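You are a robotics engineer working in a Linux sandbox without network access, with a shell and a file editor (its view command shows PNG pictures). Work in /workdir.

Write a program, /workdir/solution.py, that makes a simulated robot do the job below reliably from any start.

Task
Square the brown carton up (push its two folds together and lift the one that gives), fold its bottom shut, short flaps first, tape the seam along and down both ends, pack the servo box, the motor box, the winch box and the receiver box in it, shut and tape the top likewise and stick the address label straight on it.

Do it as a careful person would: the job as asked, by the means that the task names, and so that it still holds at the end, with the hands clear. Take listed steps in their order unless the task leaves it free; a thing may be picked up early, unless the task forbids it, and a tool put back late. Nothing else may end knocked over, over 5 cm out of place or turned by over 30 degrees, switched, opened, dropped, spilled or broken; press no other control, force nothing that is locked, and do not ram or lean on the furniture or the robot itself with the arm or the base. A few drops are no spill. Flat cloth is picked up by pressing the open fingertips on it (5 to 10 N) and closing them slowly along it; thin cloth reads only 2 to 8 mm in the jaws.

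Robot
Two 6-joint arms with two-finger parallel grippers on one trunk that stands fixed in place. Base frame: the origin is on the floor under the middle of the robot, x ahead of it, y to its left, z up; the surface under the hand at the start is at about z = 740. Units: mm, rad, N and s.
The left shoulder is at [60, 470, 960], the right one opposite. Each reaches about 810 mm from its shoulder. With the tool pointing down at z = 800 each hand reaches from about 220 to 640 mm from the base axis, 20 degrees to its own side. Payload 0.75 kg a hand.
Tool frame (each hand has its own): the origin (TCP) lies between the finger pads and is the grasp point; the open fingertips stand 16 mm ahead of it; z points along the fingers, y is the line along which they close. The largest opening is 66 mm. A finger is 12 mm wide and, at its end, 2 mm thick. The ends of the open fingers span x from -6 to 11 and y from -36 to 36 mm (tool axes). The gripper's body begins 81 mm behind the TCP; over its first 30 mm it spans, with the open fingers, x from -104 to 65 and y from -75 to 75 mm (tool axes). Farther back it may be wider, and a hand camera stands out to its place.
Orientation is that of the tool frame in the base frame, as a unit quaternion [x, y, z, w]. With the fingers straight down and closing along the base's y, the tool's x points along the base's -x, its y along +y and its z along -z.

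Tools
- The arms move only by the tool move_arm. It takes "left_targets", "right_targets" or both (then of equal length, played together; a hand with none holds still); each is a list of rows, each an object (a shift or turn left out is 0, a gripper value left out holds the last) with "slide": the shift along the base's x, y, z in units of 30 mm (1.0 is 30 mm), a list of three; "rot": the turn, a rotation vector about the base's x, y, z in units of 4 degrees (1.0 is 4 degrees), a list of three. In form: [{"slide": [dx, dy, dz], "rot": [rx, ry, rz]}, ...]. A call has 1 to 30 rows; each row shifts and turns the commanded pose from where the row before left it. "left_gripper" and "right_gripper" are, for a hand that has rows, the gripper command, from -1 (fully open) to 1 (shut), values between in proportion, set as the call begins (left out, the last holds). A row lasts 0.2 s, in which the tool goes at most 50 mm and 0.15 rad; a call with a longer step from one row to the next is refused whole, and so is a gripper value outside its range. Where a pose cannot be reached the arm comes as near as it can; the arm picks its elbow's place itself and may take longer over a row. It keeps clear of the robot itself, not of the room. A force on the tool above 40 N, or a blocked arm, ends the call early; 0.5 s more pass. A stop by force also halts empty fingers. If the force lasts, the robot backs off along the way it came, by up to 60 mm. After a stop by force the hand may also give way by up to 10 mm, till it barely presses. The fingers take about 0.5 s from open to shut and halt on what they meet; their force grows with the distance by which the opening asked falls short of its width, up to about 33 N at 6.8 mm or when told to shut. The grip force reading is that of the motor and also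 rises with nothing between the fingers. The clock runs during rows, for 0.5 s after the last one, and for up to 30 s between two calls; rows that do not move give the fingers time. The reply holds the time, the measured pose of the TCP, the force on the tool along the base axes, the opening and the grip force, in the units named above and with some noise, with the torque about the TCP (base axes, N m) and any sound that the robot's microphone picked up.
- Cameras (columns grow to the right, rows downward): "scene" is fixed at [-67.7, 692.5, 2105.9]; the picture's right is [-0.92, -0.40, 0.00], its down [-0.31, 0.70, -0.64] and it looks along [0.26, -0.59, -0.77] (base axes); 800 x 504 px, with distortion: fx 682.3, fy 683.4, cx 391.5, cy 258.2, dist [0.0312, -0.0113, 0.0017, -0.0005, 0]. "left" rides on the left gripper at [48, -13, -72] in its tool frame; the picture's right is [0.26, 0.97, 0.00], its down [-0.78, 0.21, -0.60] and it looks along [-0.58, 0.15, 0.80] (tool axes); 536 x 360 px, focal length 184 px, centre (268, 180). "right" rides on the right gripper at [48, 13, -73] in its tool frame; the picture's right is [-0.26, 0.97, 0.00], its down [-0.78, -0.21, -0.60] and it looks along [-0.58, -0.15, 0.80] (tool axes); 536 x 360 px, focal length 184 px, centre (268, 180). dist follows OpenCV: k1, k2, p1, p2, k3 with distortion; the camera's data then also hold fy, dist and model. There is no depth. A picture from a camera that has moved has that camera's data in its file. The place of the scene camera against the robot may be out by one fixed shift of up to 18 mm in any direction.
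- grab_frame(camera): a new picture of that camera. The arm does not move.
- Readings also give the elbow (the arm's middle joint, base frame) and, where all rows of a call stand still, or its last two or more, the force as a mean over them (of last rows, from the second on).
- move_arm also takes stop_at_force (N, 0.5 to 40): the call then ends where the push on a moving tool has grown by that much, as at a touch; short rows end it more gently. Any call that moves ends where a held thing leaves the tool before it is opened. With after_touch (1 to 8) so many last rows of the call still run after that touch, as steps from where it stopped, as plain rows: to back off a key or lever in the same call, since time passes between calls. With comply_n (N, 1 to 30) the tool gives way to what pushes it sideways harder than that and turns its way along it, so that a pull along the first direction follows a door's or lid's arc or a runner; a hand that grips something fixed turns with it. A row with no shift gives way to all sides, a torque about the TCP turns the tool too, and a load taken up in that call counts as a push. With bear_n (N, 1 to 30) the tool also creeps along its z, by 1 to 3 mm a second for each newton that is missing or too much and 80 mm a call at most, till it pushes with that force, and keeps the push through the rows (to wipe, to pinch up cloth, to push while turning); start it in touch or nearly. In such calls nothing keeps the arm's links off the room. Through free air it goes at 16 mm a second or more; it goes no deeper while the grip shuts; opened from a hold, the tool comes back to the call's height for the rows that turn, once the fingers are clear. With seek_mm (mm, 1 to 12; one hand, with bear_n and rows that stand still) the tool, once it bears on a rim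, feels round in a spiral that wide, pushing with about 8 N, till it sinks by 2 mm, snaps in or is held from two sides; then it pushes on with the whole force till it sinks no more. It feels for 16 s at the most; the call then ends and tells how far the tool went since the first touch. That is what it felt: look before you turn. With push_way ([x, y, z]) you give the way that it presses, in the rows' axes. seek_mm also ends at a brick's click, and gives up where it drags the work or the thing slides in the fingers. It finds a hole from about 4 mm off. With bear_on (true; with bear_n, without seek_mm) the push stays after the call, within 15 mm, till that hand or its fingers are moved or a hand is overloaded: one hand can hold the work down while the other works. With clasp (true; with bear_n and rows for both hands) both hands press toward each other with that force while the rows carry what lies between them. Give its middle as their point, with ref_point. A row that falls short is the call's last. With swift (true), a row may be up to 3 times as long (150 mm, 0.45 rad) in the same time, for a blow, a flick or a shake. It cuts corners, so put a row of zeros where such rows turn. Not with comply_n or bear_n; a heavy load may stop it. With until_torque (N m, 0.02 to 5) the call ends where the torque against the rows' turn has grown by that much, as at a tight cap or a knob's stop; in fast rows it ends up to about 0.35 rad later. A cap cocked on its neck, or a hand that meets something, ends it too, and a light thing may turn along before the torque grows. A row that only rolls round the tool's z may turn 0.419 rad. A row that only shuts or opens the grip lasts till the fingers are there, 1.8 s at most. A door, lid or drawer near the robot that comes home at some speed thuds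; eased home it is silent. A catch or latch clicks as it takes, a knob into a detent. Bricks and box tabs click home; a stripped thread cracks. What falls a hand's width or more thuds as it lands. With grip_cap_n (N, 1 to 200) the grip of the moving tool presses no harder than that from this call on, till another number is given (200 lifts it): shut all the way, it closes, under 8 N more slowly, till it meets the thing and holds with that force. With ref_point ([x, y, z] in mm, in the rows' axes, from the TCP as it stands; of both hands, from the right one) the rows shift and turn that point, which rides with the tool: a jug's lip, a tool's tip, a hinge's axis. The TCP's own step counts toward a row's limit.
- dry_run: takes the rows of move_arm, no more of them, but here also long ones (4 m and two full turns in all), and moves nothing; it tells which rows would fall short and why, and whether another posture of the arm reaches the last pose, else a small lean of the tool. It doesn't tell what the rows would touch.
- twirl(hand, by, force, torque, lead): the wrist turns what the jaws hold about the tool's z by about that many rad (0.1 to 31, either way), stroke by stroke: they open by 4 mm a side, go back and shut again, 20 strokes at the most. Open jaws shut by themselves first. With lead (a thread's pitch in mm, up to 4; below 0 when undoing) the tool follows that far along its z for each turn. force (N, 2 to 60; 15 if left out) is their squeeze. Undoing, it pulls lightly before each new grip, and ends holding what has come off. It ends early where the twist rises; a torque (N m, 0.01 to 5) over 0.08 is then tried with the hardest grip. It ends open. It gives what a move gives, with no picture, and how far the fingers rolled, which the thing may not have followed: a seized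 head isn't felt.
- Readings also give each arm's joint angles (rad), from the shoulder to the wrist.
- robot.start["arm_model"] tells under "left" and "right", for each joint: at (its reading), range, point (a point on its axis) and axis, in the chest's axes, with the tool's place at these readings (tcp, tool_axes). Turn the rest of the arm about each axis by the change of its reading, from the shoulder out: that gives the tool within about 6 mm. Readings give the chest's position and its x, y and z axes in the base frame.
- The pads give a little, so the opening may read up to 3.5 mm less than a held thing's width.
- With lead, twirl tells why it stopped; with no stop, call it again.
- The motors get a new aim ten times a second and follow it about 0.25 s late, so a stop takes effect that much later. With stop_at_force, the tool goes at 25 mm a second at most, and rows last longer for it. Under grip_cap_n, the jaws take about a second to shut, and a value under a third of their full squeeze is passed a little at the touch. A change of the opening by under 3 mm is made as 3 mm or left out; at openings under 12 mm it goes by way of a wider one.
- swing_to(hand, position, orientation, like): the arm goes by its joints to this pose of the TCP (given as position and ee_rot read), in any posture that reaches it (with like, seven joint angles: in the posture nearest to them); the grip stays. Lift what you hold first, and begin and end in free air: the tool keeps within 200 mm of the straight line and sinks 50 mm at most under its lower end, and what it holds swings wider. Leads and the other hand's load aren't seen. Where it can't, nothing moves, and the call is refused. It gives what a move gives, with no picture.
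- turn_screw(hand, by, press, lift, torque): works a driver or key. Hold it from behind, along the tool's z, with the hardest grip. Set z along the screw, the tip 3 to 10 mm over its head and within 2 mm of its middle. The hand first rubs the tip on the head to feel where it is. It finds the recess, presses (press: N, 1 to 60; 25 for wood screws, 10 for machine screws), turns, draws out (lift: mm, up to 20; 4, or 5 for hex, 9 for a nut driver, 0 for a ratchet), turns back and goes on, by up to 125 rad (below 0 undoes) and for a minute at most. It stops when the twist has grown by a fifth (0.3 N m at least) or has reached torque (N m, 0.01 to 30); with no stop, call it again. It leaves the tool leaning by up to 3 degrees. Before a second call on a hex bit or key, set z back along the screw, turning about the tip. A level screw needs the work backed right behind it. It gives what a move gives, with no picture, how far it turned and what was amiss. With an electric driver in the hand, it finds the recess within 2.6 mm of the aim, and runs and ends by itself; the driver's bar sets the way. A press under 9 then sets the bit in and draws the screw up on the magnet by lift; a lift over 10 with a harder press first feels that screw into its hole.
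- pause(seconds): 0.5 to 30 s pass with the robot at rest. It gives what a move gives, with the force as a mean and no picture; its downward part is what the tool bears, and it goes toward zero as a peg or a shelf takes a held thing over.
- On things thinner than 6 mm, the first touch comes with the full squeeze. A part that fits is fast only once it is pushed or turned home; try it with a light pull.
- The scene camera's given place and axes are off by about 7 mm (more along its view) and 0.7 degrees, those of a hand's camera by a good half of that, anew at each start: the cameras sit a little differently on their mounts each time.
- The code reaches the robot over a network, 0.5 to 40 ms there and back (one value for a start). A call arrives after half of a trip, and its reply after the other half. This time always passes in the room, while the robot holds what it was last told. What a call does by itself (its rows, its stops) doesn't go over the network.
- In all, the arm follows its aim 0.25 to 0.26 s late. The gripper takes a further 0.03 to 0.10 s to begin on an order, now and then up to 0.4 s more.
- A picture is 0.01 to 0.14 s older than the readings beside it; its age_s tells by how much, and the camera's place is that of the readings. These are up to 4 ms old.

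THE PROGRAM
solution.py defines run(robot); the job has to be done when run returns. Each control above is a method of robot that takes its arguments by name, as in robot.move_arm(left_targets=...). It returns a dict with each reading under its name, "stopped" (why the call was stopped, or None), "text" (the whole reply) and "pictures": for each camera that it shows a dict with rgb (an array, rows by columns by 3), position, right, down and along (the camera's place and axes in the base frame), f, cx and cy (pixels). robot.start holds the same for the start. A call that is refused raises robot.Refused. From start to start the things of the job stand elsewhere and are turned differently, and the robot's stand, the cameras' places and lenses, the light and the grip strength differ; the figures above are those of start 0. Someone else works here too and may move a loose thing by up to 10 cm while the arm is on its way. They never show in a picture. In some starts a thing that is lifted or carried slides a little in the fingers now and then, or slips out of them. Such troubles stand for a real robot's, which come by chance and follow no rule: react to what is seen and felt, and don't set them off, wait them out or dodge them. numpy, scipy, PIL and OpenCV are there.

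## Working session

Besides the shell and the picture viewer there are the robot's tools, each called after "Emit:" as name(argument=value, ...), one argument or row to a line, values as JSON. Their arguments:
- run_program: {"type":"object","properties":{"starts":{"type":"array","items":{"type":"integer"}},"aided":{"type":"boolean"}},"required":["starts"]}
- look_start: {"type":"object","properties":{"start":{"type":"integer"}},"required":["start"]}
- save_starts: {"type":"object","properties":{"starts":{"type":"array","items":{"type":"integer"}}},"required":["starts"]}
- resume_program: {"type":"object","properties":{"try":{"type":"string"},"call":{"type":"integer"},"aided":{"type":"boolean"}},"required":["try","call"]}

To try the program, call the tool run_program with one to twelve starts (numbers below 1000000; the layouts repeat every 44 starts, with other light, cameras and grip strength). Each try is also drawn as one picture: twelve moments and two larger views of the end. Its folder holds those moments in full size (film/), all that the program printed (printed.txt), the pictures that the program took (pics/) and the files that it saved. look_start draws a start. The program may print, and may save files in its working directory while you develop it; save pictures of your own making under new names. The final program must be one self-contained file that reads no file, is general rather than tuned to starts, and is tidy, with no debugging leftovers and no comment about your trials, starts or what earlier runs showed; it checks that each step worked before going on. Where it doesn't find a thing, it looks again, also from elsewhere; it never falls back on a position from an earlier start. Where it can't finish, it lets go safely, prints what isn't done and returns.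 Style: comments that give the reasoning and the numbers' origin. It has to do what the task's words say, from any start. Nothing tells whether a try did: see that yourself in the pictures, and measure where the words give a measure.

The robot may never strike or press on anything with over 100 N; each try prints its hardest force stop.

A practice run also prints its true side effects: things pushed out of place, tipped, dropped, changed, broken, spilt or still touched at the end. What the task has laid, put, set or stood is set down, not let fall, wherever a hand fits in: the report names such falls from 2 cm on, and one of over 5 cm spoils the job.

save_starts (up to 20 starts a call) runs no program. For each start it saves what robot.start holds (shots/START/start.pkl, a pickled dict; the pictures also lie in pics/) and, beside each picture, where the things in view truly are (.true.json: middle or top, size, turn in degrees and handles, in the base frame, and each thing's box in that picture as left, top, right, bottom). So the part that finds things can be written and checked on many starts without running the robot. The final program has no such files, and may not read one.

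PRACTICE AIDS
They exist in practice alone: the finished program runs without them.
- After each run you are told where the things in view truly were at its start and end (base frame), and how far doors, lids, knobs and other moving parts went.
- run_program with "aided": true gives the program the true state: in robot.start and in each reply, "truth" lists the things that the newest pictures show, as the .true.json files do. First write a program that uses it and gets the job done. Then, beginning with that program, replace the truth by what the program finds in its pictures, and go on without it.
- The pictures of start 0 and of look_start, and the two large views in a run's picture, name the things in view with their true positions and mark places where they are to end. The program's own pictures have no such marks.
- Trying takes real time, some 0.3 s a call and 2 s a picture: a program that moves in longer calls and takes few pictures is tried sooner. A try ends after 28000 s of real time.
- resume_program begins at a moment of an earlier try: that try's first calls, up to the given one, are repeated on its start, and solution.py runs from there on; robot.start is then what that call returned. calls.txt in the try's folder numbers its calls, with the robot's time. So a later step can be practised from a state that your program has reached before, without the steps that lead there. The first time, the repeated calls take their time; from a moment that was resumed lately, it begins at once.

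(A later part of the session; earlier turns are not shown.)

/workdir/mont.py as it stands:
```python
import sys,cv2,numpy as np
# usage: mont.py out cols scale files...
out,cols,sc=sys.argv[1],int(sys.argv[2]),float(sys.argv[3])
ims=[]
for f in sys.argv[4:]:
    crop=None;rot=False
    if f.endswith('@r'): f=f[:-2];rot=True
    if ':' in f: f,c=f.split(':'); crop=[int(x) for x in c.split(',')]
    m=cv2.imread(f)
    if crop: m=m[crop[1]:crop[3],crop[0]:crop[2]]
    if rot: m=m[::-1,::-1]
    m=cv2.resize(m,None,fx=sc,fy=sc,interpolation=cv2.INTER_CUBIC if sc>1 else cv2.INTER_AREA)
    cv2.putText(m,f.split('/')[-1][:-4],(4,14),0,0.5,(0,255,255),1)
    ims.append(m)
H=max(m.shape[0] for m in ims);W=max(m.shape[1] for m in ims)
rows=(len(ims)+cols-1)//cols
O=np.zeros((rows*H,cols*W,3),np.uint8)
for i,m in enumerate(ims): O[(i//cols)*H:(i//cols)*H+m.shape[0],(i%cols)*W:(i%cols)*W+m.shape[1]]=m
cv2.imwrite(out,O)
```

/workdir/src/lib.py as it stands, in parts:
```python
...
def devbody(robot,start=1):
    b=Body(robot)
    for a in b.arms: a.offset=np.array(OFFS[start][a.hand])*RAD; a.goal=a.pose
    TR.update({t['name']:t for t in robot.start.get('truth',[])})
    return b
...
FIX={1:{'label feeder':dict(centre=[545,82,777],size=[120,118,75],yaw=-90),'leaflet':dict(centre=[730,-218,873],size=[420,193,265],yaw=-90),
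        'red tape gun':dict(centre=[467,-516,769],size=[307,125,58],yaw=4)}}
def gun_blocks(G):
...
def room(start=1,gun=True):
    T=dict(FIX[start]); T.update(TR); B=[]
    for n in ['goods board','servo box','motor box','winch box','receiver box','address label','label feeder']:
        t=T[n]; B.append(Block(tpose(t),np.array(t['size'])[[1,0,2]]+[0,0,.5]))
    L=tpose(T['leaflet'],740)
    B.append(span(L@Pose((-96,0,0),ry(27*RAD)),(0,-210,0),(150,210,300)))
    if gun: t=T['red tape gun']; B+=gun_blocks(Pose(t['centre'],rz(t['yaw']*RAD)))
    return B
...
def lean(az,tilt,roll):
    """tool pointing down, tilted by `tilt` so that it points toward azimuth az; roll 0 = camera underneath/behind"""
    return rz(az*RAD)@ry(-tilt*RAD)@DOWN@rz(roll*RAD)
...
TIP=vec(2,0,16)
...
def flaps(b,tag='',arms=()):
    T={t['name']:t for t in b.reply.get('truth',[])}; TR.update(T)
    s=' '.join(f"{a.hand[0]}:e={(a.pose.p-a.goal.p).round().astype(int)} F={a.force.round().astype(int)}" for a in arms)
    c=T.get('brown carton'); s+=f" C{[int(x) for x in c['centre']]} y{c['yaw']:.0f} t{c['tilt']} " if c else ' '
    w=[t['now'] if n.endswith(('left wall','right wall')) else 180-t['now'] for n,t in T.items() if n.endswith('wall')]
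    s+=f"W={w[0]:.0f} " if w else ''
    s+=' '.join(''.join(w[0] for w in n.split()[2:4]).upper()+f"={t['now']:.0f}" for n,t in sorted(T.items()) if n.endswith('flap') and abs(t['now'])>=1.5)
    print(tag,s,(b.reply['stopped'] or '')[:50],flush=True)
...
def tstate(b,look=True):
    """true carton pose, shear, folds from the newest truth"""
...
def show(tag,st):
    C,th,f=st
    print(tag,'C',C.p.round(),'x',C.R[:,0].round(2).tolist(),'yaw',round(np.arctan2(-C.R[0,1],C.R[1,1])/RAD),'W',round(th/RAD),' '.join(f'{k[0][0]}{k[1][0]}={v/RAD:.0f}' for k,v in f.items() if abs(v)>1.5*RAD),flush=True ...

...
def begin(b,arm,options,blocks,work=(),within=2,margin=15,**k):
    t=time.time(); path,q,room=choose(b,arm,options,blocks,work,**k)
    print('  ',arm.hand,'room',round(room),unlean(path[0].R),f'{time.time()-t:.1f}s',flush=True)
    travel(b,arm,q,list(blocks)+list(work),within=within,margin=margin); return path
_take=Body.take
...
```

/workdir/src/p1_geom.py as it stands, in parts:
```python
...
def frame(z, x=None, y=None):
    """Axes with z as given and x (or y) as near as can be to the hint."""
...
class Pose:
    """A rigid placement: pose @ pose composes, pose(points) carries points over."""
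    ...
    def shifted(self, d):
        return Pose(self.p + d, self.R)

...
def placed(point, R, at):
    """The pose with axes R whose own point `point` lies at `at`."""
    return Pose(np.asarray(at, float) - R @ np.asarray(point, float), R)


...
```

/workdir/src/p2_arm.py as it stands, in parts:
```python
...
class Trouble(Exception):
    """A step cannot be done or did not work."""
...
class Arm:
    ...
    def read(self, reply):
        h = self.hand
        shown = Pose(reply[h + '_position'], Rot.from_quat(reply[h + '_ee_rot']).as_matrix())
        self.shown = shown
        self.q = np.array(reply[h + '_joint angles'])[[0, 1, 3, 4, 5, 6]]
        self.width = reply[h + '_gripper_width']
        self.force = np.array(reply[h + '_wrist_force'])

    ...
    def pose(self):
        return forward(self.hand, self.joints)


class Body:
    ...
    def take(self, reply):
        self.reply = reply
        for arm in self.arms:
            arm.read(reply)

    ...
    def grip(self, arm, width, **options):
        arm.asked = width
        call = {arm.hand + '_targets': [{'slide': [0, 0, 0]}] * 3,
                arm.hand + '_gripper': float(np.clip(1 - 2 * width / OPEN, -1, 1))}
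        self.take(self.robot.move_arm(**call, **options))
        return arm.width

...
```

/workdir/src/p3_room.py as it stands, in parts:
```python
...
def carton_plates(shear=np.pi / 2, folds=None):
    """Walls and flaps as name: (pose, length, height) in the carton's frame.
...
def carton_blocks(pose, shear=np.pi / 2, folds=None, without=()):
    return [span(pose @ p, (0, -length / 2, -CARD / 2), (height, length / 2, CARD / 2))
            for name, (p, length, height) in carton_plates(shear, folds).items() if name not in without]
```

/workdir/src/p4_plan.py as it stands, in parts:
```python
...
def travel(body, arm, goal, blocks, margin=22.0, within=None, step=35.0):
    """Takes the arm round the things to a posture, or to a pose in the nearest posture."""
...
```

View /workdir/runs/027_start1/film.png

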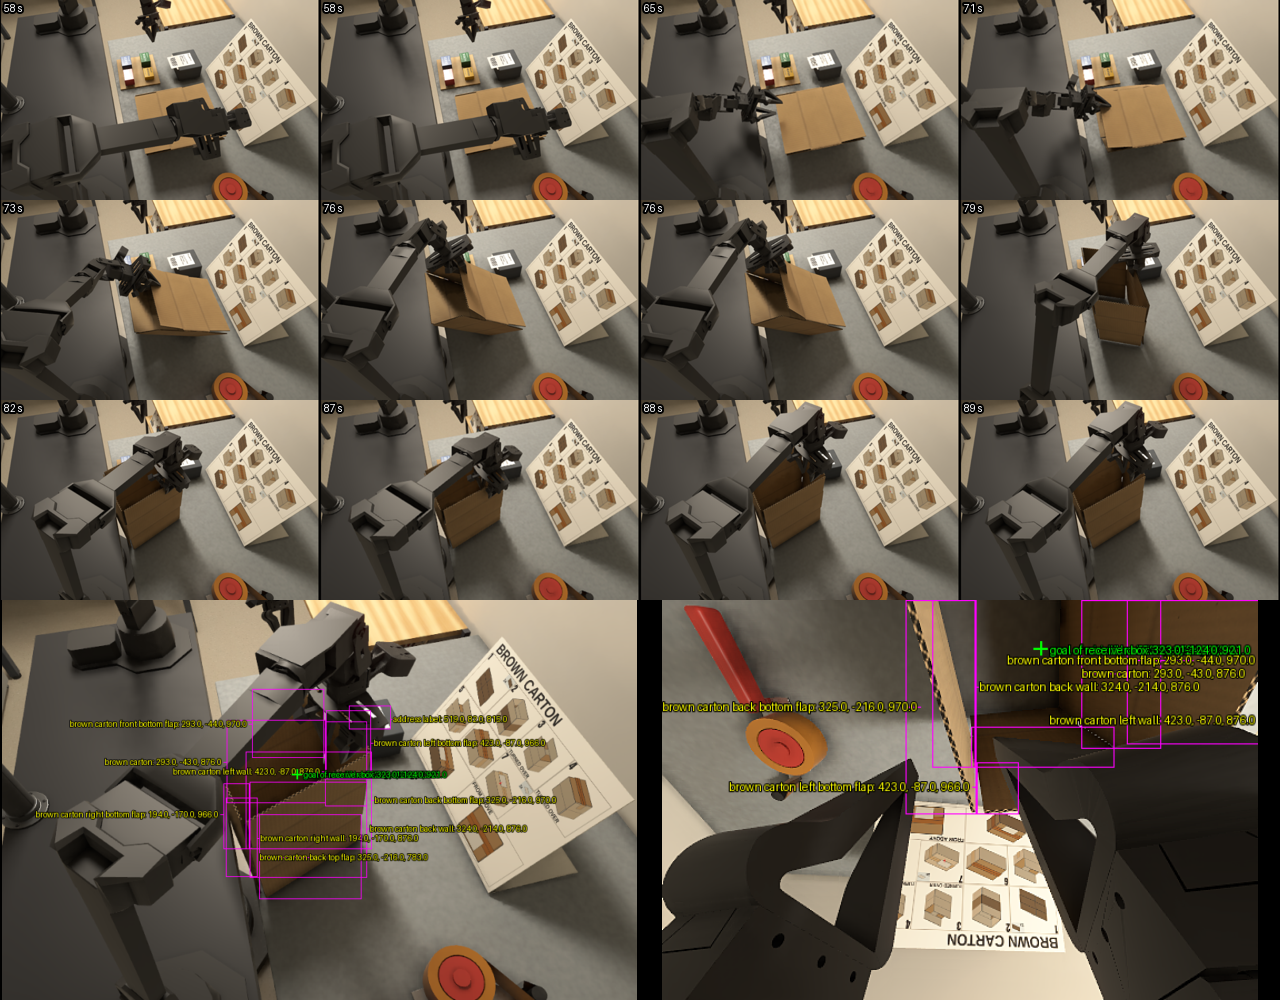

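```bash
cd /workdir
cat >> src/lib.py <<'E'
def flap_tip(st,name,phi,r,s=0.,off=2.5):
    C,th,f=st
    p,l,h=carton_plates(th,{name:phi*RAD})[name]
    return (C@p)([r,s,-off])
E
cat > solution.py <<'E'
import sys; sys.path.insert(0,'/workdir/src')
from lib import *
def run(robot):
    b=devbody(robot); L,Rt=b.left,b.right
    st=tstate(b); show('0',st); RM=room(); C,th,f=st
    b.grip(Rt,0)
    for name in (('left','bottom'),('right','bottom')):
        st=tstate(b)
        pts=[flap_tip(st,name,0,70,off=25)]+[flap_tip(st,name,a,60) for a in (0,30,60,90,130)]
        opts=[[placed(TIP,lean(az,t,r),p) for p in pts] for az,t in [(0,0)]+[(a,t) for a in range(0,360,30) for t in (20,35)] for r in range(0,360,30)]
        rest=[bl for bl in carton_blocks(*st,without=[name])]
        path=begin(b,Rt,opts,RM+rest,[x for x in carton_blocks(*st,without=[k for k in carton_plates() if k!=name])])
        R=path[0].R
        for top in (45,90,130):
            st0=st
            for a0,a1 in ((0,top/2),(top/2,top)):
                b.go(Rt,*[placed(TIP,R,flap_tip(st0,name,a,62)) for a in np.arange(a0,a1+1,7.5)],step=8); flaps(b,f'{name[0]} {a1}',[Rt])
            b.go(Rt,*[placed(TIP,R,flap_tip(st0,name,a,62)) for a in np.arange(top,10,-7.5)],step=10)
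            st=tstate(b); show('  free',st)
        b.go(Rt,Rt.pose.shifted(Z*80))
E
```

```text
(no output)
```

Emit:
resume_program(
  try="027_start1",
  call=75,
  aided=true,
)

```text
start 1: the program ran to its end; ended at 159 s after 52 calls; force stops 3, the hardest at 41 N; side effects: none; picture: runs/028_start1/film.png
truly, at the start (base frame, mm): brown carton middle [395.0, -148.0, 742.0], turned -90.0 degrees; servo box middle [289.0, 159.0, 765.0], turned -96.0 degrees; brown carton inside top [350.0, -148.0, 828.0], turned -90.0 degrees; motor box middle [279.0, 59.0, 769.0], turned -96.0 degrees; winch box middle [382.0, 149.0, 767.0], turned -96.0 degrees; receiver box middle [372.0, 50.0, 761.0], turned -96.0 degrees; address label middle [519.0, 82.0, 815.0], turned -90.0 degrees; goods board middle [331.0, 104.0, 744.0], turned -96.0 degrees; brown carton back wall middle [395.0, -318.0, 752.0], turned to 178.0 degrees (shut 90.0, open 0.0); brown carton back bottom flap middle [301.0, -318.0, 752.0], turned to 0.0 degrees (shut 90.0, open 0.0); brown carton left wall middle [395.0, -113.0, 749.0], turned to 2.0 degrees (shut 90.0, open 0.0); brown carton front bottom flap middle [301.0, -148.0, 742.0], turned to 0.0 degrees (shut 90.0, open 0.0); brown carton left bottom flap middle [305.0, -113.0, 749.0], turned to 0.0 degrees (shut 90.0, open 0.0); brown carton right wall middle [395.0, -353.0, 745.0], turned to 2.0 degrees (shut 90.0, open 0.0); brown carton right bottom flap middle [305.0, -353.0, 745.0], turned to -0.0 degrees (shut 90.0, open 0.0); brown carton back top flap middle [489.0, -318.0, 752.0], turned to 0.0 degrees (shut 90.0, open 0.0)
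truly, at the end (base frame, mm): brown carton middle [554.0, -33.0, 876.0], turned -161.0 degrees; servo box middle [272.0, 185.0, 765.0], turned -93.0 degrees; brown carton inside top [583.0, -115.0, 921.0], turned -161.0 degrees; motor box middle [267.0, 86.0, 769.0], turned -93.0 degrees; winch box middle [366.0, 180.0, 767.0], turned -93.0 degrees; receiver box middle [363.0, 90.0, 761.0], turned -94.0 degrees; address label middle [519.0, 82.0, 815.0], turned -90.0 degrees; brown carton right bottom flap middle [441.0, -160.0, 966.0], turned to 4.9 degrees (shut 90.0, open 0.0); brown carton right wall middle [437.0, -160.0, 876.0], turned to 69.1 degrees (shut 90.0, open 0.0); brown carton back bottom flap middle [552.0, -210.0, 970.0], turned to -4.5 degrees (shut 90.0, open 0.0); brown carton front bottom flap middle [550.0, -23.0, 969.0], turned to -14.0 degrees (shut 90.0, open 0.0); brown carton back wall middle [551.0, -207.0, 876.0], turned to 110.9 degrees (shut 90.0, open 0.0); brown carton right top flap middle [438.0, -160.0, 787.0], turned to 0.7 degrees (shut 90.0, open 0.0); brown carton left bottom flap middle [641.0, -79.0, 957.0], turned to 38.0 degrees (shut 90.0, open 0.0); goods board middle [316.0, 133.0, 744.0], turned -93.0 degrees; brown carton back top flap middle [552.0, -209.0, 783.0], turned to -3.3 degrees (shut 90.0, open 0.0)
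truly, parts that move: brown carton back wall turns from 90 (shut) to 0 (open) degrees: 178 at the start, 94.9 to 178 on the way, 110.9 at the end; brown carton back bottom flap turns from 90 (shut) to 0 (open) degrees: 0 at the start, -16.9 to 0 on the way, -4.5 at the end; brown carton left wall turns from 90 (shut) to 0 (open) degrees: 2 at the start, 2 to 85.1 on the way, 82.8 at the end; brown carton front bottom flap turns from 90 (shut) to 0 (open) degrees: 0 at the start, -22.5 to 1 on the way, -14 at the end; brown carton left bottom flap turns from 90 (shut) to 0 (open) degrees: 0 at the start, -0.4 to 77.2 on the way, 38 at the end; brown carton right wall turns from 90 (shut) to 0 (open) degrees: 2 at the start, 2 to 85.1 on the way, 69.1 at the end; brown carton right bottom flap turns from 90 (shut) to 0 (open) degrees: -0 at the start, -0 to 16.7 on the way, 4.9 at the end; brown carton back top flap turns from 90 (shut) to 0 (open) degrees: 0 at the start, -4.8 to 0 on the way, -3.3 at the end
0 C [293. -43. 876.] x [0.0, -0.0, -1.0] yaw -70 W 80 bt=-4 bb=-3
   right room 9 (30, 35, -30) 0.9s
left 22.5 r:e=[ -7   0 -10] F=[6 7 9] C[290, -31, 876] y-161 t90 W=84 BB=-3 FB=-4 LB=45 LT=6 
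left 45 r:e=[ 1 -6 -9] F=[12  9  7] C[291, -36, 876] y-163 t90 W=83 BB=-3 FB=-7 LB=55 LT=6 
  free C [291. -36. 877.] x [0.0, 0.0, -1.0] yaw -73 W 84 fb=-2 lt=6 lb=44 bt=-4 bb=-3
left 45.0 r:e=[ 4 -4 -4] F=[12  8  5] C[293, -45, 878] y-167 t90 W=77 BB=-3 FB=-11 LB=46 LT=6 
left 90 r:e=[13 -1 23] F=[18  3 21] C[294, -46, 876] y-168 t90 W=78 BB=-3 FB=-18 LB=60 LT=6 
  free C [294. -46. 877.] x [0.0, 0.0, -1.0] yaw -78 W 83 fb=-10 lt=6 lb=48 bt=-4 bb=-3
left 65.0 r:e=[ 7 -5 -3] F=[14  9  6] C[295, -51, 877] y-170 t90 W=80 BB=-3 FB=-14 LB=60 LT=6 
   >> stopped in row 15 (right hand): the force on the tool passed its limit at 40 N (the readings are from after the stop); the commanded pose is now the measured one
left 130 r:e=[0 0 0] F=[ 4 -1  0] C[294, -47, 876] y-168 t90 W=81 BB=-3 FB=-22 LB=71 LT=6 stopped in row 15 (right hand): the force on the t
   >> stopped in row 8 (right hand): the force on the tool passed its limit at 40 N (the readings are from after the stop); the commanded pose is now the measured one
  free C [294. -46. 876.] x [0.0, 0.0, -1.0] yaw -79 W 85 ft=2 fb=-15 lt=6 lb=77 bt=-4 bb=-3
   right room 15 (0, 0, -60) 0.8s
right 22.5 r:e=[2 3 0] F=[-5 -8  0] C[344, -43, 876] y-169 t90 W=78 BB=-3 BT=-4 FB=-12 LB=41 RB=3 
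right 45 r:e=[1 3 2] F=[-6 -6  0] C[370, -41, 876] y-168 t90 W=77 BB=-3 BT=-4 FB=-12 LB=41 RB=2 
  free C [371. -41. 876.] x [-0.0, -0.0, -1.0] yaw -78 W 77 fb=-12 lt=6 lb=41 bt=-4 bb=-3
right 45.0 r:e=[2 3 4] F=[-6 -5  3] C[427, -36, 876] y-167 t90 W=76 BB=-3 BT=-4 FB=-12 LB=41 RB=8 
right 90 r:e=[ 0 -2 -6] F=[0 1 6] C[467, -38, 876] y-164 t90 W=73 BB=-3 BT=-4 FB=-12 LB=41 RB=4 
  free C [467. -38. 876.] x [-0.0, -0.0, -1.0] yaw -75 W 73 fb=-12 lt=6 lb=41 bt=-4 bb=-3 rb=4
right 65.0 r:e=[2 1 2] F=[-11  -7   3] C[521, -31, 876] y-161 t90 W=73 BB=-3 BT=-4 FB=-12 LB=41 RB=17 
right 130 r:e=[ 8 -2 22] F=[ 9  7 31] C[551, -34, 879] y-160 t90 W=68 BB=-4 BT=-3 FB=-14 LB=38 RB=13 
   >> stopped in row 3 (right hand): the force on the tool passed its limit at 41 N (the readings are from after the stop); the commanded pose is now the measured one
  free C [551. -34. 879.] x [0.02, 0.0, -1.0] yaw -70 W 69 fb=-14 lt=6 lb=38 bt=-3 bb=-4 rb=13
```

```bash
cd /workdir; ls runs/028_start1/film; python3 mont.py v/m.png 3 0.8 $(ls runs/028_start1/film/*.png | sed -n 2,7p); python3 -c "
from PIL import Image; print(Image.open('runs/028_start1/film/'+sorted(__import__('os').listdir('runs/028_start1/film'))[0]).size)"
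```

```text
00_58s.png
01_71s.png
02_82s.png
03_88s.png
04_95s.png
05_104s.png
06_114s.png
07_125s.png
08_133s.png
09_144s.png
10_157s.png
11_159s.png
(640, 400)
```

View /workdir/v/m.png

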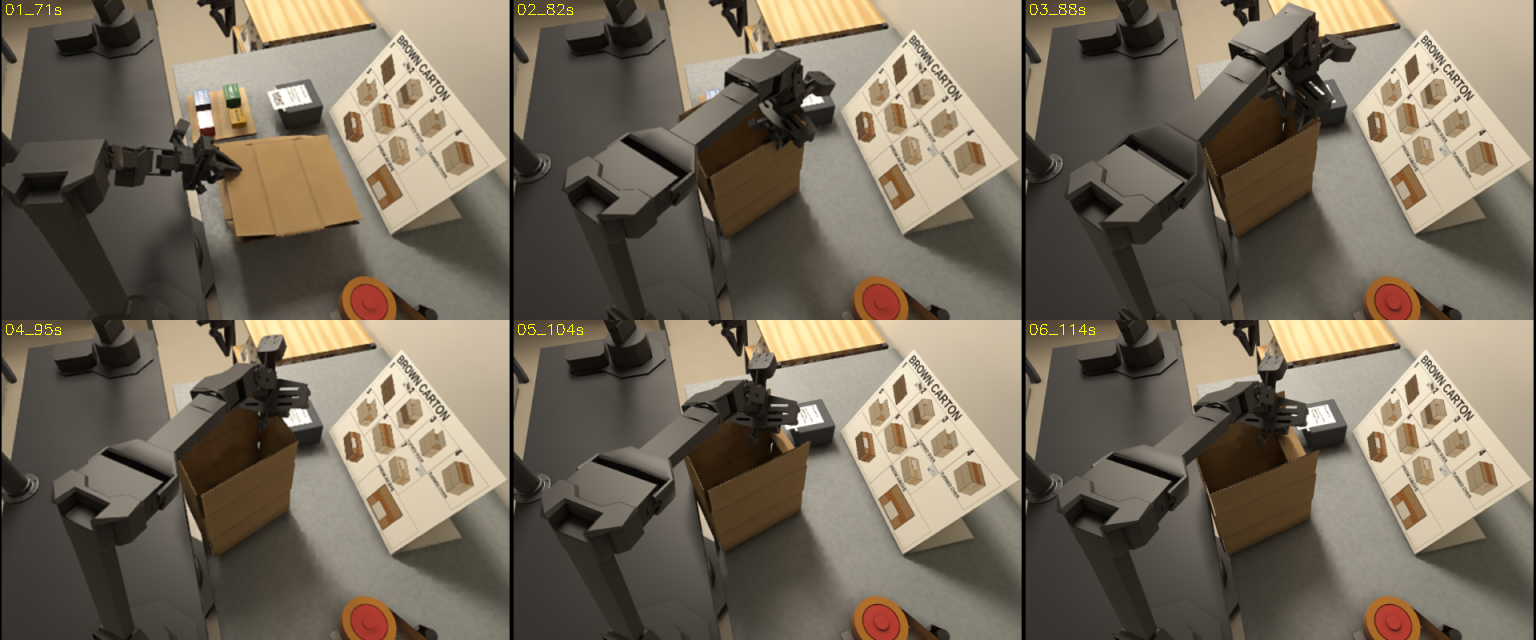

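```bash
cd /workdir; cat >> src/lib.py <<'E'
def foldpath(st,name,angles,roll=90,s=0.,t0=25,r=68,side=0):
    C,th,f=st; H=C@carton_plates(th)[name][0]   # x up along the open flap, z inward
    out=[]
    for a in angles:
        t=t0*np.clip((75-a)/45,0,1)*RAD
        z=rx(0)@vec(-np.cos(t),np.sin(side*RAD),-np.sin(t))
        R=H.R@frame(z,y=Z*(1 if roll==90 else -1))
        off=2.5+(85-r)*np.sin(max(0,t+21*RAD-a*RAD))
        p=ry(-a*RAD)@vec(r,s,-off)-X*4*np.clip((45-a)/20,0,1)
        out.append(placed(TIP,R,H(p)))
    return out
E
cat > solution.py <<'E'
import sys; sys.path.insert(0,'/workdir/src')
from lib import *
def run(robot):
    b=devbody(robot); L,Rt=b.left,b.right
    st=tstate(b); show('0',st); RM=room(); C,th,f=st
    b.grip(Rt,0)
    for name in (('right','bottom'),('left','bottom')):
      for top in (60,92,125):
        st=tstate(b); a0=st[2][name]/RAD
        A=list(np.arange(a0,top,10))+[top]
        opts=[]
        for roll in (90,270):
            p=foldpath(st,name,A,roll); opts.append([p[0].shifted(Z*35)]+p)
        path=begin(b,Rt,opts,RM+carton_blocks(*st,without=[name]),carton_blocks(*st,without=[k for k in carton_plates() if k!=name]))
        n=len(path)//2
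        b.go(Rt,*path[1:n+1],step=8); flaps(b,f'{name[0]} {A[n-1]:.0f}',[Rt])
        b.go(Rt,*path[n+1:],step=8); flaps(b,f'{name[0]} {top}',[Rt])
        b.go(Rt,*path[:0:-1],path[0],step=12)
        b.take(robot.pause(seconds=2))
        st=tstate(b); show('  free',st)
E
```

```text
(no output)
```

Emit:
resume_program(
  try="027_start1",
  call=75,
  aided=true,
)

```text
start 1: the program crashed; ended at 125 s after 32 calls; force stops 0; side effects: none; picture: runs/029_start1/film.png
truly, at the start (base frame, mm): brown carton middle [395.0, -148.0, 742.0], turned -90.0 degrees; servo box middle [289.0, 159.0, 765.0], turned -96.0 degrees; brown carton inside top [350.0, -148.0, 828.0], turned -90.0 degrees; motor box middle [279.0, 59.0, 769.0], turned -96.0 degrees; winch box middle [382.0, 149.0, 767.0], turned -96.0 degrees; receiver box middle [372.0, 50.0, 761.0], turned -96.0 degrees; address label middle [519.0, 82.0, 815.0], turned -90.0 degrees; goods board middle [331.0, 104.0, 744.0], turned -96.0 degrees; brown carton back wall middle [395.0, -318.0, 752.0], turned to 178.0 degrees (shut 90.0, open 0.0); brown carton back bottom flap middle [301.0, -318.0, 752.0], turned to 0.0 degrees (shut 90.0, open 0.0); brown carton left wall middle [395.0, -113.0, 749.0], turned to 2.0 degrees (shut 90.0, open 0.0); brown carton front bottom flap middle [301.0, -148.0, 742.0], turned to 0.0 degrees (shut 90.0, open 0.0); brown carton left bottom flap middle [305.0, -113.0, 749.0], turned to 0.0 degrees (shut 90.0, open 0.0); brown carton right wall middle [395.0, -353.0, 745.0], turned to 2.0 degrees (shut 90.0, open 0.0); brown carton right bottom flap middle [305.0, -353.0, 745.0], turned to -0.0 degrees (shut 90.0, open 0.0); brown carton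 back top flap middle [489.0, -318.0, 752.0], turned to 0.0 degrees (shut 90.0, open 0.0)
truly, at the end (base frame, mm): brown carton middle [389.0, -29.0, 876.0], turned -154.0 degrees; servo box middle [272.0, 185.0, 765.0], turned -93.0 degrees; brown carton inside top [428.0, -106.0, 921.0], turned -154.0 degrees; motor box middle [267.0, 86.0, 769.0], turned -93.0 degrees; winch box middle [366.0, 180.0, 767.0], turned -93.0 degrees; receiver box middle [363.0, 90.0, 761.0], turned -94.0 degrees; address label middle [519.0, 82.0, 815.0], turned -90.0 degrees; brown carton right bottom flap middle [340.0, -147.0, 965.0], turned to 16.6 degrees (shut 90.0, open 0.0); brown carton right wall middle [330.0, -155.0, 876.0], turned to 98.6 degrees (shut 90.0, open 0.0); brown carton front bottom flap middle [388.0, -28.0, 970.0], turned to -1.5 degrees (shut 90.0, open 0.0); brown carton back bottom flap middle [490.0, -175.0, 970.0], turned to -5.2 degrees (shut 90.0, open 0.0); brown carton right top flap middle [330.0, -154.0, 787.0], turned to -0.0 degrees (shut 90.0, open 0.0); goods board middle [316.0, 133.0, 744.0], turned -93.0 degrees; brown carton back wall middle [488.0, -171.0, 876.0], turned to 81.4 degrees (shut 90.0, open 0.0); brown carton left bottom flap middle [548.0, -46.0, 966.0], turned to 0.0 degrees (shut 90.0, open 0.0); label feeder middle [545.0, 82.0, 777.0], turned -90.0 degrees
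truly, parts that move: brown carton back wall turns from 90 (shut) to 0 (open) degrees: 178 at the start, 81.4 to 178 on the way, 81.4 at the end; brown carton back bottom flap turns from 90 (shut) to 0 (open) degrees: 0 at the start, -5.2 to 0 on the way, -5.2 at the end; brown carton left wall turns from 90 (shut) to 0 (open) degrees: 2 at the start, 2 to 81.4 on the way, 80.1 at the end; brown carton front bottom flap turns from 90 (shut) to 0 (open) degrees: 0 at the start, -1.7 to 1 on the way, -1.5 at the end; brown carton left bottom flap turns from 90 (shut) to 0 (open) degrees: 0 at the start, 0 to 0 on the way, 0 at the end; brown carton right wall turns from 90 (shut) to 0 (open) degrees: 2 at the start, 2 to 98.6 on the way, 98.6 at the end; brown carton right bottom flap turns from 90 (shut) to 0 (open) degrees: -0 at the start, -0 to 29.2 on the way, 16.6 at the end; brown carton back top flap turns from 90 (shut) to 0 (open) degrees: 0 at the start, -4 to 0 on the way, -2.9 at the end
0 C [293. -43. 876.] x [0.0, -0.0, -1.0] yaw -70 W 80 bt=-4 bb=-3
   right room 15 (-170, 25, 90) 0.0s
right 30 r:e=[-1  2  4] F=[-6 -8  3] C[293, -42, 876] y-160 t90 W=81 BB=-3 BT=-4 RB=29 
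right 60 r:e=[ 0 -2 -3] F=[6 9 3] C[348, -33, 876] y-159 t90 W=80 BB=-5 BT=-3 RB=22 
  free C [352. -31. 876.] x [-0.0, -0.0, -1.0] yaw -69 W 80 bt=-3 bb=-5 rb=17
   right room 15 (-169, 25, -90) 0.0s
right 57 r:e=[-3 -2  2] F=[8 9 4] C[386, -22, 876] y-158 t90 W=80 BB=-5 BT=-3 RB=29 
right 92 r:e=[-2 -4  4] F=[-3  0  9] C[388, -27, 876] y-155 t90 W=98 BB=-5 BT=-3 FB=-2 RB=25 
  free C [389. -29. 876.] x [-0.0, -0.0, -1.0] yaw -64 W 99 bt=-3 bb=-5 rb=17
Traceback (most recent call last):
  File "solution.py", line 14, in run
    path=begin(b,Rt,opts,RM+carton_blocks(*st,without=[name]),carton_blocks(*st,without=[k for k in carton_plates() if k!=name]))
  File "/workdir/src/lib.py", line 185, in begin
    t=time.time(); path,q,room=choose(b,arm,options,blocks,work,**k)
                               ~~~~~~^^^^^^^^^^^^^^^^^^^^^^^^^^^^^^^
  File "/workdir/src/p4_plan.py", line 160, in choose
    raise Trouble('the %s arm has no posture for its next step' % arm.hand)
lib.Trouble: the right arm has no posture for its next step
```

```bash
cd /workdir
cat >> src/lib.py <<'E'
def bend(b,arm,name,top,RM,tell=True):
    st=tstate(b); C,th,f=st; H,l,_=carton_plates(th)[name]; H=C@H; a0=f[name]/RAD
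    A=list(np.arange(a0,top,12))+[top]
    opts=[]
    for sk in (0,-25,25,-50,50):
        for s in ((0,) if name[0] in('left','right') else (0,-70*np.sign(sk))):
            for roll in (1,-1):
                G=Pose([66,s,0],frame(vec(-np.cos(sk*RAD),np.sin(sk*RAD),0),y=Z*roll))
                p=[H@Pose(R=ry(-a*RAD))@G for a in A]
                opts.append([p[0]@Pose([0,0,-55])]+p+[p[-1]@Pose([0,0,-45])])
    b.grip(arm,34)
    path=begin(b,arm,opts,RM+carton_blocks(*st,without=[name]),carton_blocks(*st,without=[k for k in carton_plates() if k!=name]))
    b.go(arm,path[1],step=12,within=2); w=b.grip(arm,0)
    b.go(arm,*path[2:-1],step=9); flaps(b,f'bend {name[0]} w={w}',[arm])
    b.grip(arm,26); b.go(arm,path[-1],step=12)
def press(b,arm,name,top,RM,r=62):
    st=tstate(b); show('   ',st); C,th,f=st; a0=f[name]/RAD
    A=list(np.arange(a0,top,12))+[top]
    b.grip(arm,0)
    pts=[flap_tip(st,name,a,r) for a in A]; pts=[pts[0]+Z*45]+pts
    opts=[[placed(TIP,lean(az,t,ro),p) for p in pts] for az,t in [(0,0)]+[(a,t) for a in range(0,360,45) for t in (15,30)] for ro in range(0,360,30)]
    path=begin(b,arm,opts,RM+carton_blocks(*st,without=[name]),carton_blocks(*st,without=[k for k in carton_plates() if k!=name]))
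    b.go(arm,*path[1:],step=9); flaps(b,f'press {name[0]}',[arm])
    b.go(arm,path[-1].shifted(Z*40),path[0].shifted(Z*30),step=15)
E
cat > solution.py <<'E'
import sys; sys.path.insert(0,'/workdir/src')
from lib import *
def run(robot):
    b=devbody(robot); L,Rt=b.left,b.right
    st=tstate(b); show('0',st); RM=room(); C,th,f=st
    for w,top,end in (('right',58,105),('left',58,105),('back',55,92),('front',60,92)):
        bend(b,Rt,(w,'bottom'),top,RM); press(b,Rt,(w,'bottom'),end,RM)
    show('end',tstate(b))
E
```

```text
(no output)
```

Emit:
resume_program(
  try="027_start1",
  call=75,
  aided=true,
)

```text
start 1: the program crashed; ended at 124 s after 29 calls; force stops 1, the hardest at 47 N; side effects: none; picture: runs/030_start1/film.png
truly, at the start (base frame, mm): brown carton middle [395.0, -148.0, 742.0], turned -90.0 degrees; servo box middle [289.0, 159.0, 765.0], turned -96.0 degrees; brown carton inside top [350.0, -148.0, 828.0], turned -90.0 degrees; motor box middle [279.0, 59.0, 769.0], turned -96.0 degrees; winch box middle [382.0, 149.0, 767.0], turned -96.0 degrees; receiver box middle [372.0, 50.0, 761.0], turned -96.0 degrees; address label middle [519.0, 82.0, 815.0], turned -90.0 degrees; goods board middle [331.0, 104.0, 744.0], turned -96.0 degrees; brown carton back wall middle [395.0, -318.0, 752.0], turned to 178.0 degrees (shut 90.0, open 0.0); brown carton back bottom flap middle [301.0, -318.0, 752.0], turned to 0.0 degrees (shut 90.0, open 0.0); brown carton left wall middle [395.0, -113.0, 749.0], turned to 2.0 degrees (shut 90.0, open 0.0); brown carton front bottom flap middle [301.0, -148.0, 742.0], turned to 0.0 degrees (shut 90.0, open 0.0); brown carton left bottom flap middle [305.0, -113.0, 749.0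], turned to 0.0 degrees (shut 90.0, open 0.0); brown carton right wall middle [395.0, -353.0, 745.0], turned to 2.0 degrees (shut 90.0, open 0.0); brown carton right bottom flap middle [305.0, -353.0, 745.0], turned to -0.0 degrees (shut 90.0, open 0.0); brown carton back top flap middle [489.0, -318.0, 752.0], turned to 0.0 degrees (shut 90.0, open 0.0)
truly, at the end (base frame, mm): brown carton middle [287.0, -108.0, 877.0], turned -153.0 degrees; servo box middle [272.0, 185.0, 765.0], turned -93.0 degrees; brown carton inside top [327.0, -186.0, 919.0], turned -153.0 degrees; motor box middle [258.0, 100.0, 769.0], turned -94.0 degrees; winch box middle [366.0, 180.0, 767.0], turned -93.0 degrees; receiver box middle [362.0, 93.0, 761.0], turned -93.0 degrees; address label middle [519.0, 82.0, 815.0], turned -90.0 degrees; brown carton front bottom flap middle [289.0, -110.0, 970.0], turned to 0.8 degrees (shut 90.0, open 0.0); brown carton back bottom flap middle [336.0, -296.0, 961.0], turned to -27.2 degrees (shut 90.0, open 0.0); brown carton right bottom flap middle [206.0, -247.0, 964.0], turned to 9.8 degrees (shut 90.0, open 0.0); brown carton left bottom flap middle [417.0, -140.0, 964.0], turned to 0.2 degrees (shut 90.0, open 0.0); brown carton back wall middle [326.0, -277.0, 872.0], turned to 104.2 degrees (shut 90.0, open 0.0); brown carton right wall middle [198.0, -247.0, 875.0], turned to 75.8 degrees (shut 90.0, open 0.0); brown carton left wall middle [416.0, -138.0, 874.0], turned to 75.8 degrees (shut 90.0, open 0.0); goods board middle [316.0, 133.0, 744.0], turned -93.0 degrees; label feeder middle [545.0, 82.0, 777.0], turned -90.0 degrees
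truly, parts that move: brown carton back wall turns from 90 (shut) to 0 (open) degrees: 178 at the start, 100 to 178 on the way, 104.2 at the end; brown carton back bottom flap turns from 90 (shut) to 0 (open) degrees: 0 at the start, -57.2 to 0 on the way, -27.2 at the end; brown carton left wall turns from 90 (shut) to 0 (open) degrees: 2 at the start, 2 to 80 on the way, 75.8 at the end; brown carton front bottom flap turns from 90 (shut) to 0 (open) degrees: 0 at the start, 0 to 1 on the way, 0.8 at the end; brown carton left bottom flap turns from 90 (shut) to 0 (open) degrees: 0 at the start, 0 to 0.2 on the way, 0.2 at the end; brown carton right wall turns from 90 (shut) to 0 (open) degrees: 2 at the start, 2 to 80 on the way, 75.8 at the end; brown carton right bottom flap turns from 90 (shut) to 0 (open) degrees: -0 at the start, -0 to 39.7 on the way, 9.8 at the end; brown carton back top flap turns from 90 (shut) to 0 (open) degrees: 0 at the start, -51.9 to 0 on the way, -20.4 at the end
0 C [293. -43. 876.] x [0.0, -0.0, -1.0] yaw -70 W 80 bt=-4 bb=-3
   right room -15 (100, 50, 180) 0.1s
bend right w=2.2 r:e=[ 9  3 14] F=[-1 -2 13] C[296, 16, 912] y-146 t107 W=62 BB=-57 BT=-44 RB=40 RT=9 
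    C [338. -19. 940.] x [-0.26, 0.41, -0.87] yaw -57 W 58 ft=-3 bt=-41 bb=-45 rb=29
   right room 15 (135, 30, -150) 0.9s
   >> stopped in row 19 (right hand): the force on the tool passed its limit at 47 N (the readings are from after the stop); the commanded pose is now the measured one
press right r:e=[0 0 0] F=[-5 -3  0] C[377, -49, 876] y-150 t91 W=80 BB=-28 BT=-20 RB=14 RT=-2 stopped in row 19 (right hand): the force on the t
Traceback (most recent call last):
  File "solution.py", line 7, in run
    bend(b,Rt,(w,'bottom'),top,RM); press(b,Rt,(w,'bottom'),end,RM)
    ~~~~^^^^^^^^^^^^^^^^^^^^^^^^^^
  File "/workdir/src/lib.py", line 220, in bend
    path=begin(b,arm,opts,RM+carton_blocks(*st,without=[name]),carton_blocks(*st,without=[k for k in carton_plates() if k!=name]))
  File "/workdir/src/lib.py", line 185, in begin
    t=time.time(); path,q,room=choose(b,arm,options,blocks,work,**k)
                               ~~~~~~^^^^^^^^^^^^^^^^^^^^^^^^^^^^^^^
  File "/workdir/src/p4_plan.py", line 160, in choose
    raise Trouble('the %s arm has no posture for its next step' % arm.hand)
lib.Trouble: the right arm has no posture for its next step
```

```bash
cd /workdir; sed -n 56,78p runs/027_start1/calls.txt | tr '\n' ';'; python3 - <<'E'
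import re
s=open('/workdir/src/lib.py').read()
s=s.replace("""    travel(b,arm,q,list(blocks)+list(work),within=within,margin=margin); return path""","""    if room<0: raise Trouble('no room')
    travel(b,arm,q,list(blocks)+list(work),within=within,margin=margin); return path""")
open('/workdir/src/lib.py','w').write(s)
E
```

```text
56 73.5 s grab_frame;57 75.8 s move_arm;58 75.8 s grab_frame;59 75.9 s grab_frame;60 75.9 s grab_frame;61 78.6 s move_arm;62 78.7 s grab_frame;63 78.7 s grab_frame;64 78.7 s grab_frame;65 82.0 s move_arm;66 82.0 s grab_frame;67 82.1 s grab_frame;68 82.1 s grab_frame;69 82.8 s move_arm;70 83.5 s move_arm;71 84.6 s move_arm;72 85.3 s move_arm;73 86.0 s move_arm;74 87.3 s move_arm;75 88.4 s move_arm;76 88.5 s grab_frame;77 88.5 s grab_frame;78 88.5 s grab_frame;
```

```bash
cd /workdir; cat > solution.py <<'E'
import sys; sys.path.insert(0,'/workdir/src')
from lib import *
def run(robot):
    b=devbody(robot); L,Rt=b.left,b.right
    st=tstate(b); show('0',st); RM=room(); C,th,f=st
    G=C.inv()@Rt.pose
    W=vec(375,-160,740); psi=40*RAD
    C1=placed((135.5,-10,85),rz(psi)@ry(90*RAD),W)
    b.go(Rt,(C@G).shifted(Z*2),(C1@G).shifted(Z*2),C1@G,step=15)
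    b.grip(Rt,40); b.go(Rt,Rt.pose.shifted(-Rt.pose.R[:,2]*60))
    for w,top,end in (('right',58,105),('left',58,105),('front',50,92),('back',60,92)):
        bend(b,Rt,(w,'bottom'),top,RM); press(b,Rt,(w,'bottom'),end,RM)
    show('end',tstate(b))
E
```

```text
(no output)
```

Emit:
resume_program(
  try="027_start1",
  call=61,
  aided=true,
)

```text
start 1: the program crashed; ended at 79 s after 3 calls; force stops 0; side effects: post carton back bottom is still touched; picture: runs/031_start1/film.png
truly, at the start (base frame, mm): brown carton middle [395.0, -148.0, 742.0], turned -90.0 degrees; servo box middle [289.0, 159.0, 765.0], turned -96.0 degrees; brown carton inside top [350.0, -148.0, 828.0], turned -90.0 degrees; motor box middle [279.0, 59.0, 769.0], turned -96.0 degrees; winch box middle [382.0, 149.0, 767.0], turned -96.0 degrees; receiver box middle [372.0, 50.0, 761.0], turned -96.0 degrees; address label middle [519.0, 82.0, 815.0], turned -90.0 degrees; goods board middle [331.0, 104.0, 744.0], turned -96.0 degrees; brown carton back wall middle [395.0, -318.0, 752.0], turned to 178.0 degrees (shut 90.0, open 0.0); brown carton back bottom flap middle [301.0, -318.0, 752.0], turned to 0.0 degrees (shut 90.0, open 0.0); brown carton left wall middle [395.0, -113.0, 749.0], turned to 2.0 degrees (shut 90.0, open 0.0); brown carton front bottom flap middle [301.0, -148.0, 742.0], turned to 0.0 degrees (shut 90.0, open 0.0); brown carton left bottom flap middle [305.0, -113.0, 749.0], turned to 0.0 degrees (shut 90.0, open 0.0); brown carton right wall middle [395.0, -353.0, 745.0], turned to 2.0 degrees (shut 90.0, open 0.0); brown carton right bottom flap middle [305.0, -353.0, 745.0], turned to -0.0 degrees (shut 90.0, open 0.0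); brown carton back top flap middle [489.0, -318.0, 752.0], turned to 0.0 degrees (shut 90.0, open 0.0)
truly, at the end (base frame, mm): brown carton middle [251.0, -104.0, 878.0], turned -91.0 degrees; servo box middle [272.0, 185.0, 765.0], turned -93.0 degrees; brown carton inside top [338.0, -105.0, 922.0], turned -91.0 degrees; motor box middle [267.0, 86.0, 769.0], turned -93.0 degrees; winch box middle [366.0, 180.0, 767.0], turned -93.0 degrees; receiver box middle [363.0, 90.0, 761.0], turned -94.0 degrees; address label middle [519.0, 82.0, 815.0], turned -90.0 degrees; brown carton back bottom flap middle [411.0, -175.0, 971.0], turned to -1.9 degrees (shut 90.0, open 0.0); brown carton back wall middle [409.0, -176.0, 877.0], turned to 114.2 degrees (shut 90.0, open 0.0); brown carton left bottom flap middle [333.0, -18.0, 966.0], turned to 0.0 degrees (shut 90.0, open 0.0); brown carton right bottom flap middle [328.0, -261.0, 969.0], turned to -0.0 degrees (shut 90.0, open 0.0); brown carton front bottom flap middle [253.0, -104.0, 971.0], turned to 1.0 degrees (shut 90.0, open 0.0); brown carton left wall middle [333.0, -19.0, 876.0], turned to 65.8 degrees (shut 90.0, open 0.0); brown carton right wall middle [328.0, -262.0, 879.0], turned to 65.8 degrees (shut 90.0, open 0.0); brown carton back top flap middle [412.0, -177.0, 784.0], turned to -4.5 degrees (shut 90.0, open 0.0); brown carton left top flap middle [331.0, -23.0, 787.0], turned to 4.8 degrees (shut 90.0, open 0.0)
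truly, parts that move: brown carton back wall turns from 90 (shut) to 0 (open) degrees: 178 at the start, 111.6 to 178 on the way, 114.2 at the end; brown carton back bottom flap turns from 90 (shut) to 0 (open) degrees: 0 at the start, -16.9 to 0 on the way, -1.9 at the end; brown carton left wall turns from 90 (shut) to 0 (open) degrees: 2 at the start, 2 to 68.4 on the way, 65.8 at the end; brown carton front bottom flap turns from 90 (shut) to 0 (open) degrees: 0 at the start, 0 to 1 on the way, 1 at the end; brown carton left bottom flap turns from 90 (shut) to 0 (open) degrees: 0 at the start, 0 to 0 on the way, 0 at the end; brown carton right wall turns from 90 (shut) to 0 (open) degrees: 2 at the start, 2 to 68.4 on the way, 65.8 at the end; brown carton right bottom flap turns from 90 (shut) to 0 (open) degrees: -0 at the start, -0 to -0 on the way, -0 at the end; brown carton back top flap turns from 90 (shut) to 0 (open) degrees: 0 at the start, -4.8 to 0 on the way, -4.5 at the end
0 C [ 252. -104.  877.] x [-0.0, -0.01, -1.0] yaw -1 W 66 lt=5 bt=-4 bb=-2
Traceback (most recent call last):
  File "solution.py", line 5, in run
    st=tstate(b); show('0',st); RM=room(); C,th,f=st
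                                   ~~~~^^
  File "/workdir/src/lib.py", line 45, in room
    t=T[n]; B.append(Block(tpose(t),np.array(t['size'])[[1,0,2]]+[0,0,.5]))
      ~^^^
KeyError: 'goods board'
```

```bash
cd /workdir; python3 - <<'E'
s=open('/workdir/src/lib.py').read()
s=s.replace("""        'red tape gun':dict(centre=[467,-516,769],size=[307,125,58],yaw=4)}}""","""        'red tape gun':dict(centre=[467,-516,769],size=[307,125,58],yaw=4),
        'goods board':dict(centre=[316,133,744],size=[200,190,9],yaw=-93),'servo box':dict(centre=[272,185,765],size=[66,48,32],yaw=-93),
        'motor box':dict(centre=[267,86,769],size=[68,44,40],yaw=-93),'winch box':dict(centre=[366,180,767],size=[64,46,36],yaw=-93),
        'receiver box':dict(centre=[363,90,761],size=[60,44,24],yaw=-94),'address label':dict(centre=[519,82,815],size=[76,114,0],yaw=-90)}}""")
open('/workdir/src/lib.py','w').write(s)
E
```

```text
(no output)
```

Emit:
resume_program(
  try="027_start1",
  call=61,
  aided=true,
)

```text
start 1: the program crashed; ended at 85 s after 10 calls; force stops 0; side effects: none; picture: runs/032_start1/film.png
truly, at the start (base frame, mm): brown carton middle [395.0, -148.0, 742.0], turned -90.0 degrees; servo box middle [289.0, 159.0, 765.0], turned -96.0 degrees; brown carton inside top [350.0, -148.0, 828.0], turned -90.0 degrees; motor box middle [279.0, 59.0, 769.0], turned -96.0 degrees; winch box middle [382.0, 149.0, 767.0], turned -96.0 degrees; receiver box middle [372.0, 50.0, 761.0], turned -96.0 degrees; address label middle [519.0, 82.0, 815.0], turned -90.0 degrees; goods board middle [331.0, 104.0, 744.0], turned -96.0 degrees; brown carton back wall middle [395.0, -318.0, 752.0], turned to 178.0 degrees (shut 90.0, open 0.0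); brown carton back bottom flap middle [301.0, -318.0, 752.0], turned to 0.0 degrees (shut 90.0, open 0.0); brown carton left wall middle [395.0, -113.0, 749.0], turned to 2.0 degrees (shut 90.0, open 0.0); brown carton front bottom flap middle [301.0, -148.0, 742.0], turned to 0.0 degrees (shut 90.0, open 0.0); brown carton left bottom flap middle [305.0, -113.0, 749.0], turned to 0.0 degrees (shut 90.0, open 0.0); brown carton right wall middle [395.0, -353.0, 745.0], turned to 2.0 degrees (shut 90.0, open 0.0); brown carton right bottom flap middle [305.0, -353.0, 745.0], turned to -0.0 degrees (shut 90.0, open 0.0); brown carton back top flap middle [489.0, -318.0, 752.0], turned to 0.0 degrees (shut 90.0, open 0.0)
truly, at the end (base frame, mm): brown carton middle [302.0, -204.0, 876.0], turned -54.0 degrees; servo box middle [272.0, 185.0, 765.0], turned -93.0 degrees; brown carton inside top [372.0, -153.0, 921.0], turned -54.0 degrees; motor box middle [267.0, 86.0, 769.0], turned -93.0 degrees; winch box middle [366.0, 180.0, 767.0], turned -93.0 degrees; receiver box middle [363.0, 90.0, 761.0], turned -94.0 degrees; address label middle [519.0, 82.0, 815.0], turned -90.0 degrees; brown carton back bottom flap middle [471.0, -158.0, 970.0], turned to -2.5 degrees (shut 90.0, open 0.0); brown carton left bottom flap middle [315.0, -83.0, 966.0], turned to 0.0 degrees (shut 90.0, open 0.0); brown carton back wall middle [470.0, -159.0, 876.0], turned to 111.5 degrees (shut 90.0, open 0.0); brown carton right bottom flap middle [457.0, -280.0, 966.0], turned to -0.0 degrees (shut 90.0, open 0.0); brown carton front bottom flap middle [303.0, -204.0, 970.0], turned to 1.0 degrees (shut 90.0, open 0.0); brown carton left wall middle [315.0, -83.0, 876.0], turned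 to 68.5 degrees (shut 90.0, open 0.0); brown carton right wall middle [457.0, -280.0, 876.0], turned to 68.5 degrees (shut 90.0, open 0.0); brown carton back top flap middle [472.0, -157.0, 783.0], turned to -3.8 degrees (shut 90.0, open 0.0); goods board middle [316.0, 133.0, 744.0], turned -93.0 degrees
truly, parts that move: brown carton back wall turns from 90 (shut) to 0 (open) degrees: 178 at the start, 111.5 to 178 on the way, 111.5 at the end; brown carton back bottom flap turns from 90 (shut) to 0 (open) degrees: 0 at the start, -2.5 to 0 on the way, -2.5 at the end; brown carton left wall turns from 90 (shut) to 0 (open) degrees: 2 at the start, 2 to 68.5 on the way, 68.5 at the end; brown carton front bottom flap turns from 90 (shut) to 0 (open) degrees: 0 at the start, 0 to 1 on the way, 1 at the end; brown carton left bottom flap turns from 90 (shut) to 0 (open) degrees: 0 at the start, 0 to 0 on the way, 0 at the end; brown carton right wall turns from 90 (shut) to 0 (open) degrees: 2 at the start, 2 to 68.5 on the way, 68.5 at the end; brown carton right bottom flap turns from 90 (shut) to 0 (open) degrees: -0 at the start, -0 to -0 on the way, -0 at the end; brown carton back top flap turns from 90 (shut) to 0 (open) degrees: 0 at the start, -4.6 to 0 on the way, -3.8 at the end
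0 C [ 252. -104.  877.] x [-0.0, -0.01, -1.0] yaw -1 W 66 lt=5 bt=-4 bb=-2
   right room 0 (15, 25, 0) 0.1s
Traceback (most recent call last):
  File "solution.py", line 12, in run
    bend(b,Rt,(w,'bottom'),top,RM); press(b,Rt,(w,'bottom'),end,RM)
    ~~~~^^^^^^^^^^^^^^^^^^^^^^^^^^
  File "/workdir/src/lib.py", line 224, in bend
    path=begin(b,arm,opts,RM+carton_blocks(*st,without=[name]),carton_blocks(*st,without=[k for k in carton_plates() if k!=name]))
  File "/workdir/src/lib.py", line 190, in begin
    if room<0: raise Trouble('no room')
               ^^^^^^^^^^^^^^^^^^^^^^^^
lib.Trouble: no room
```

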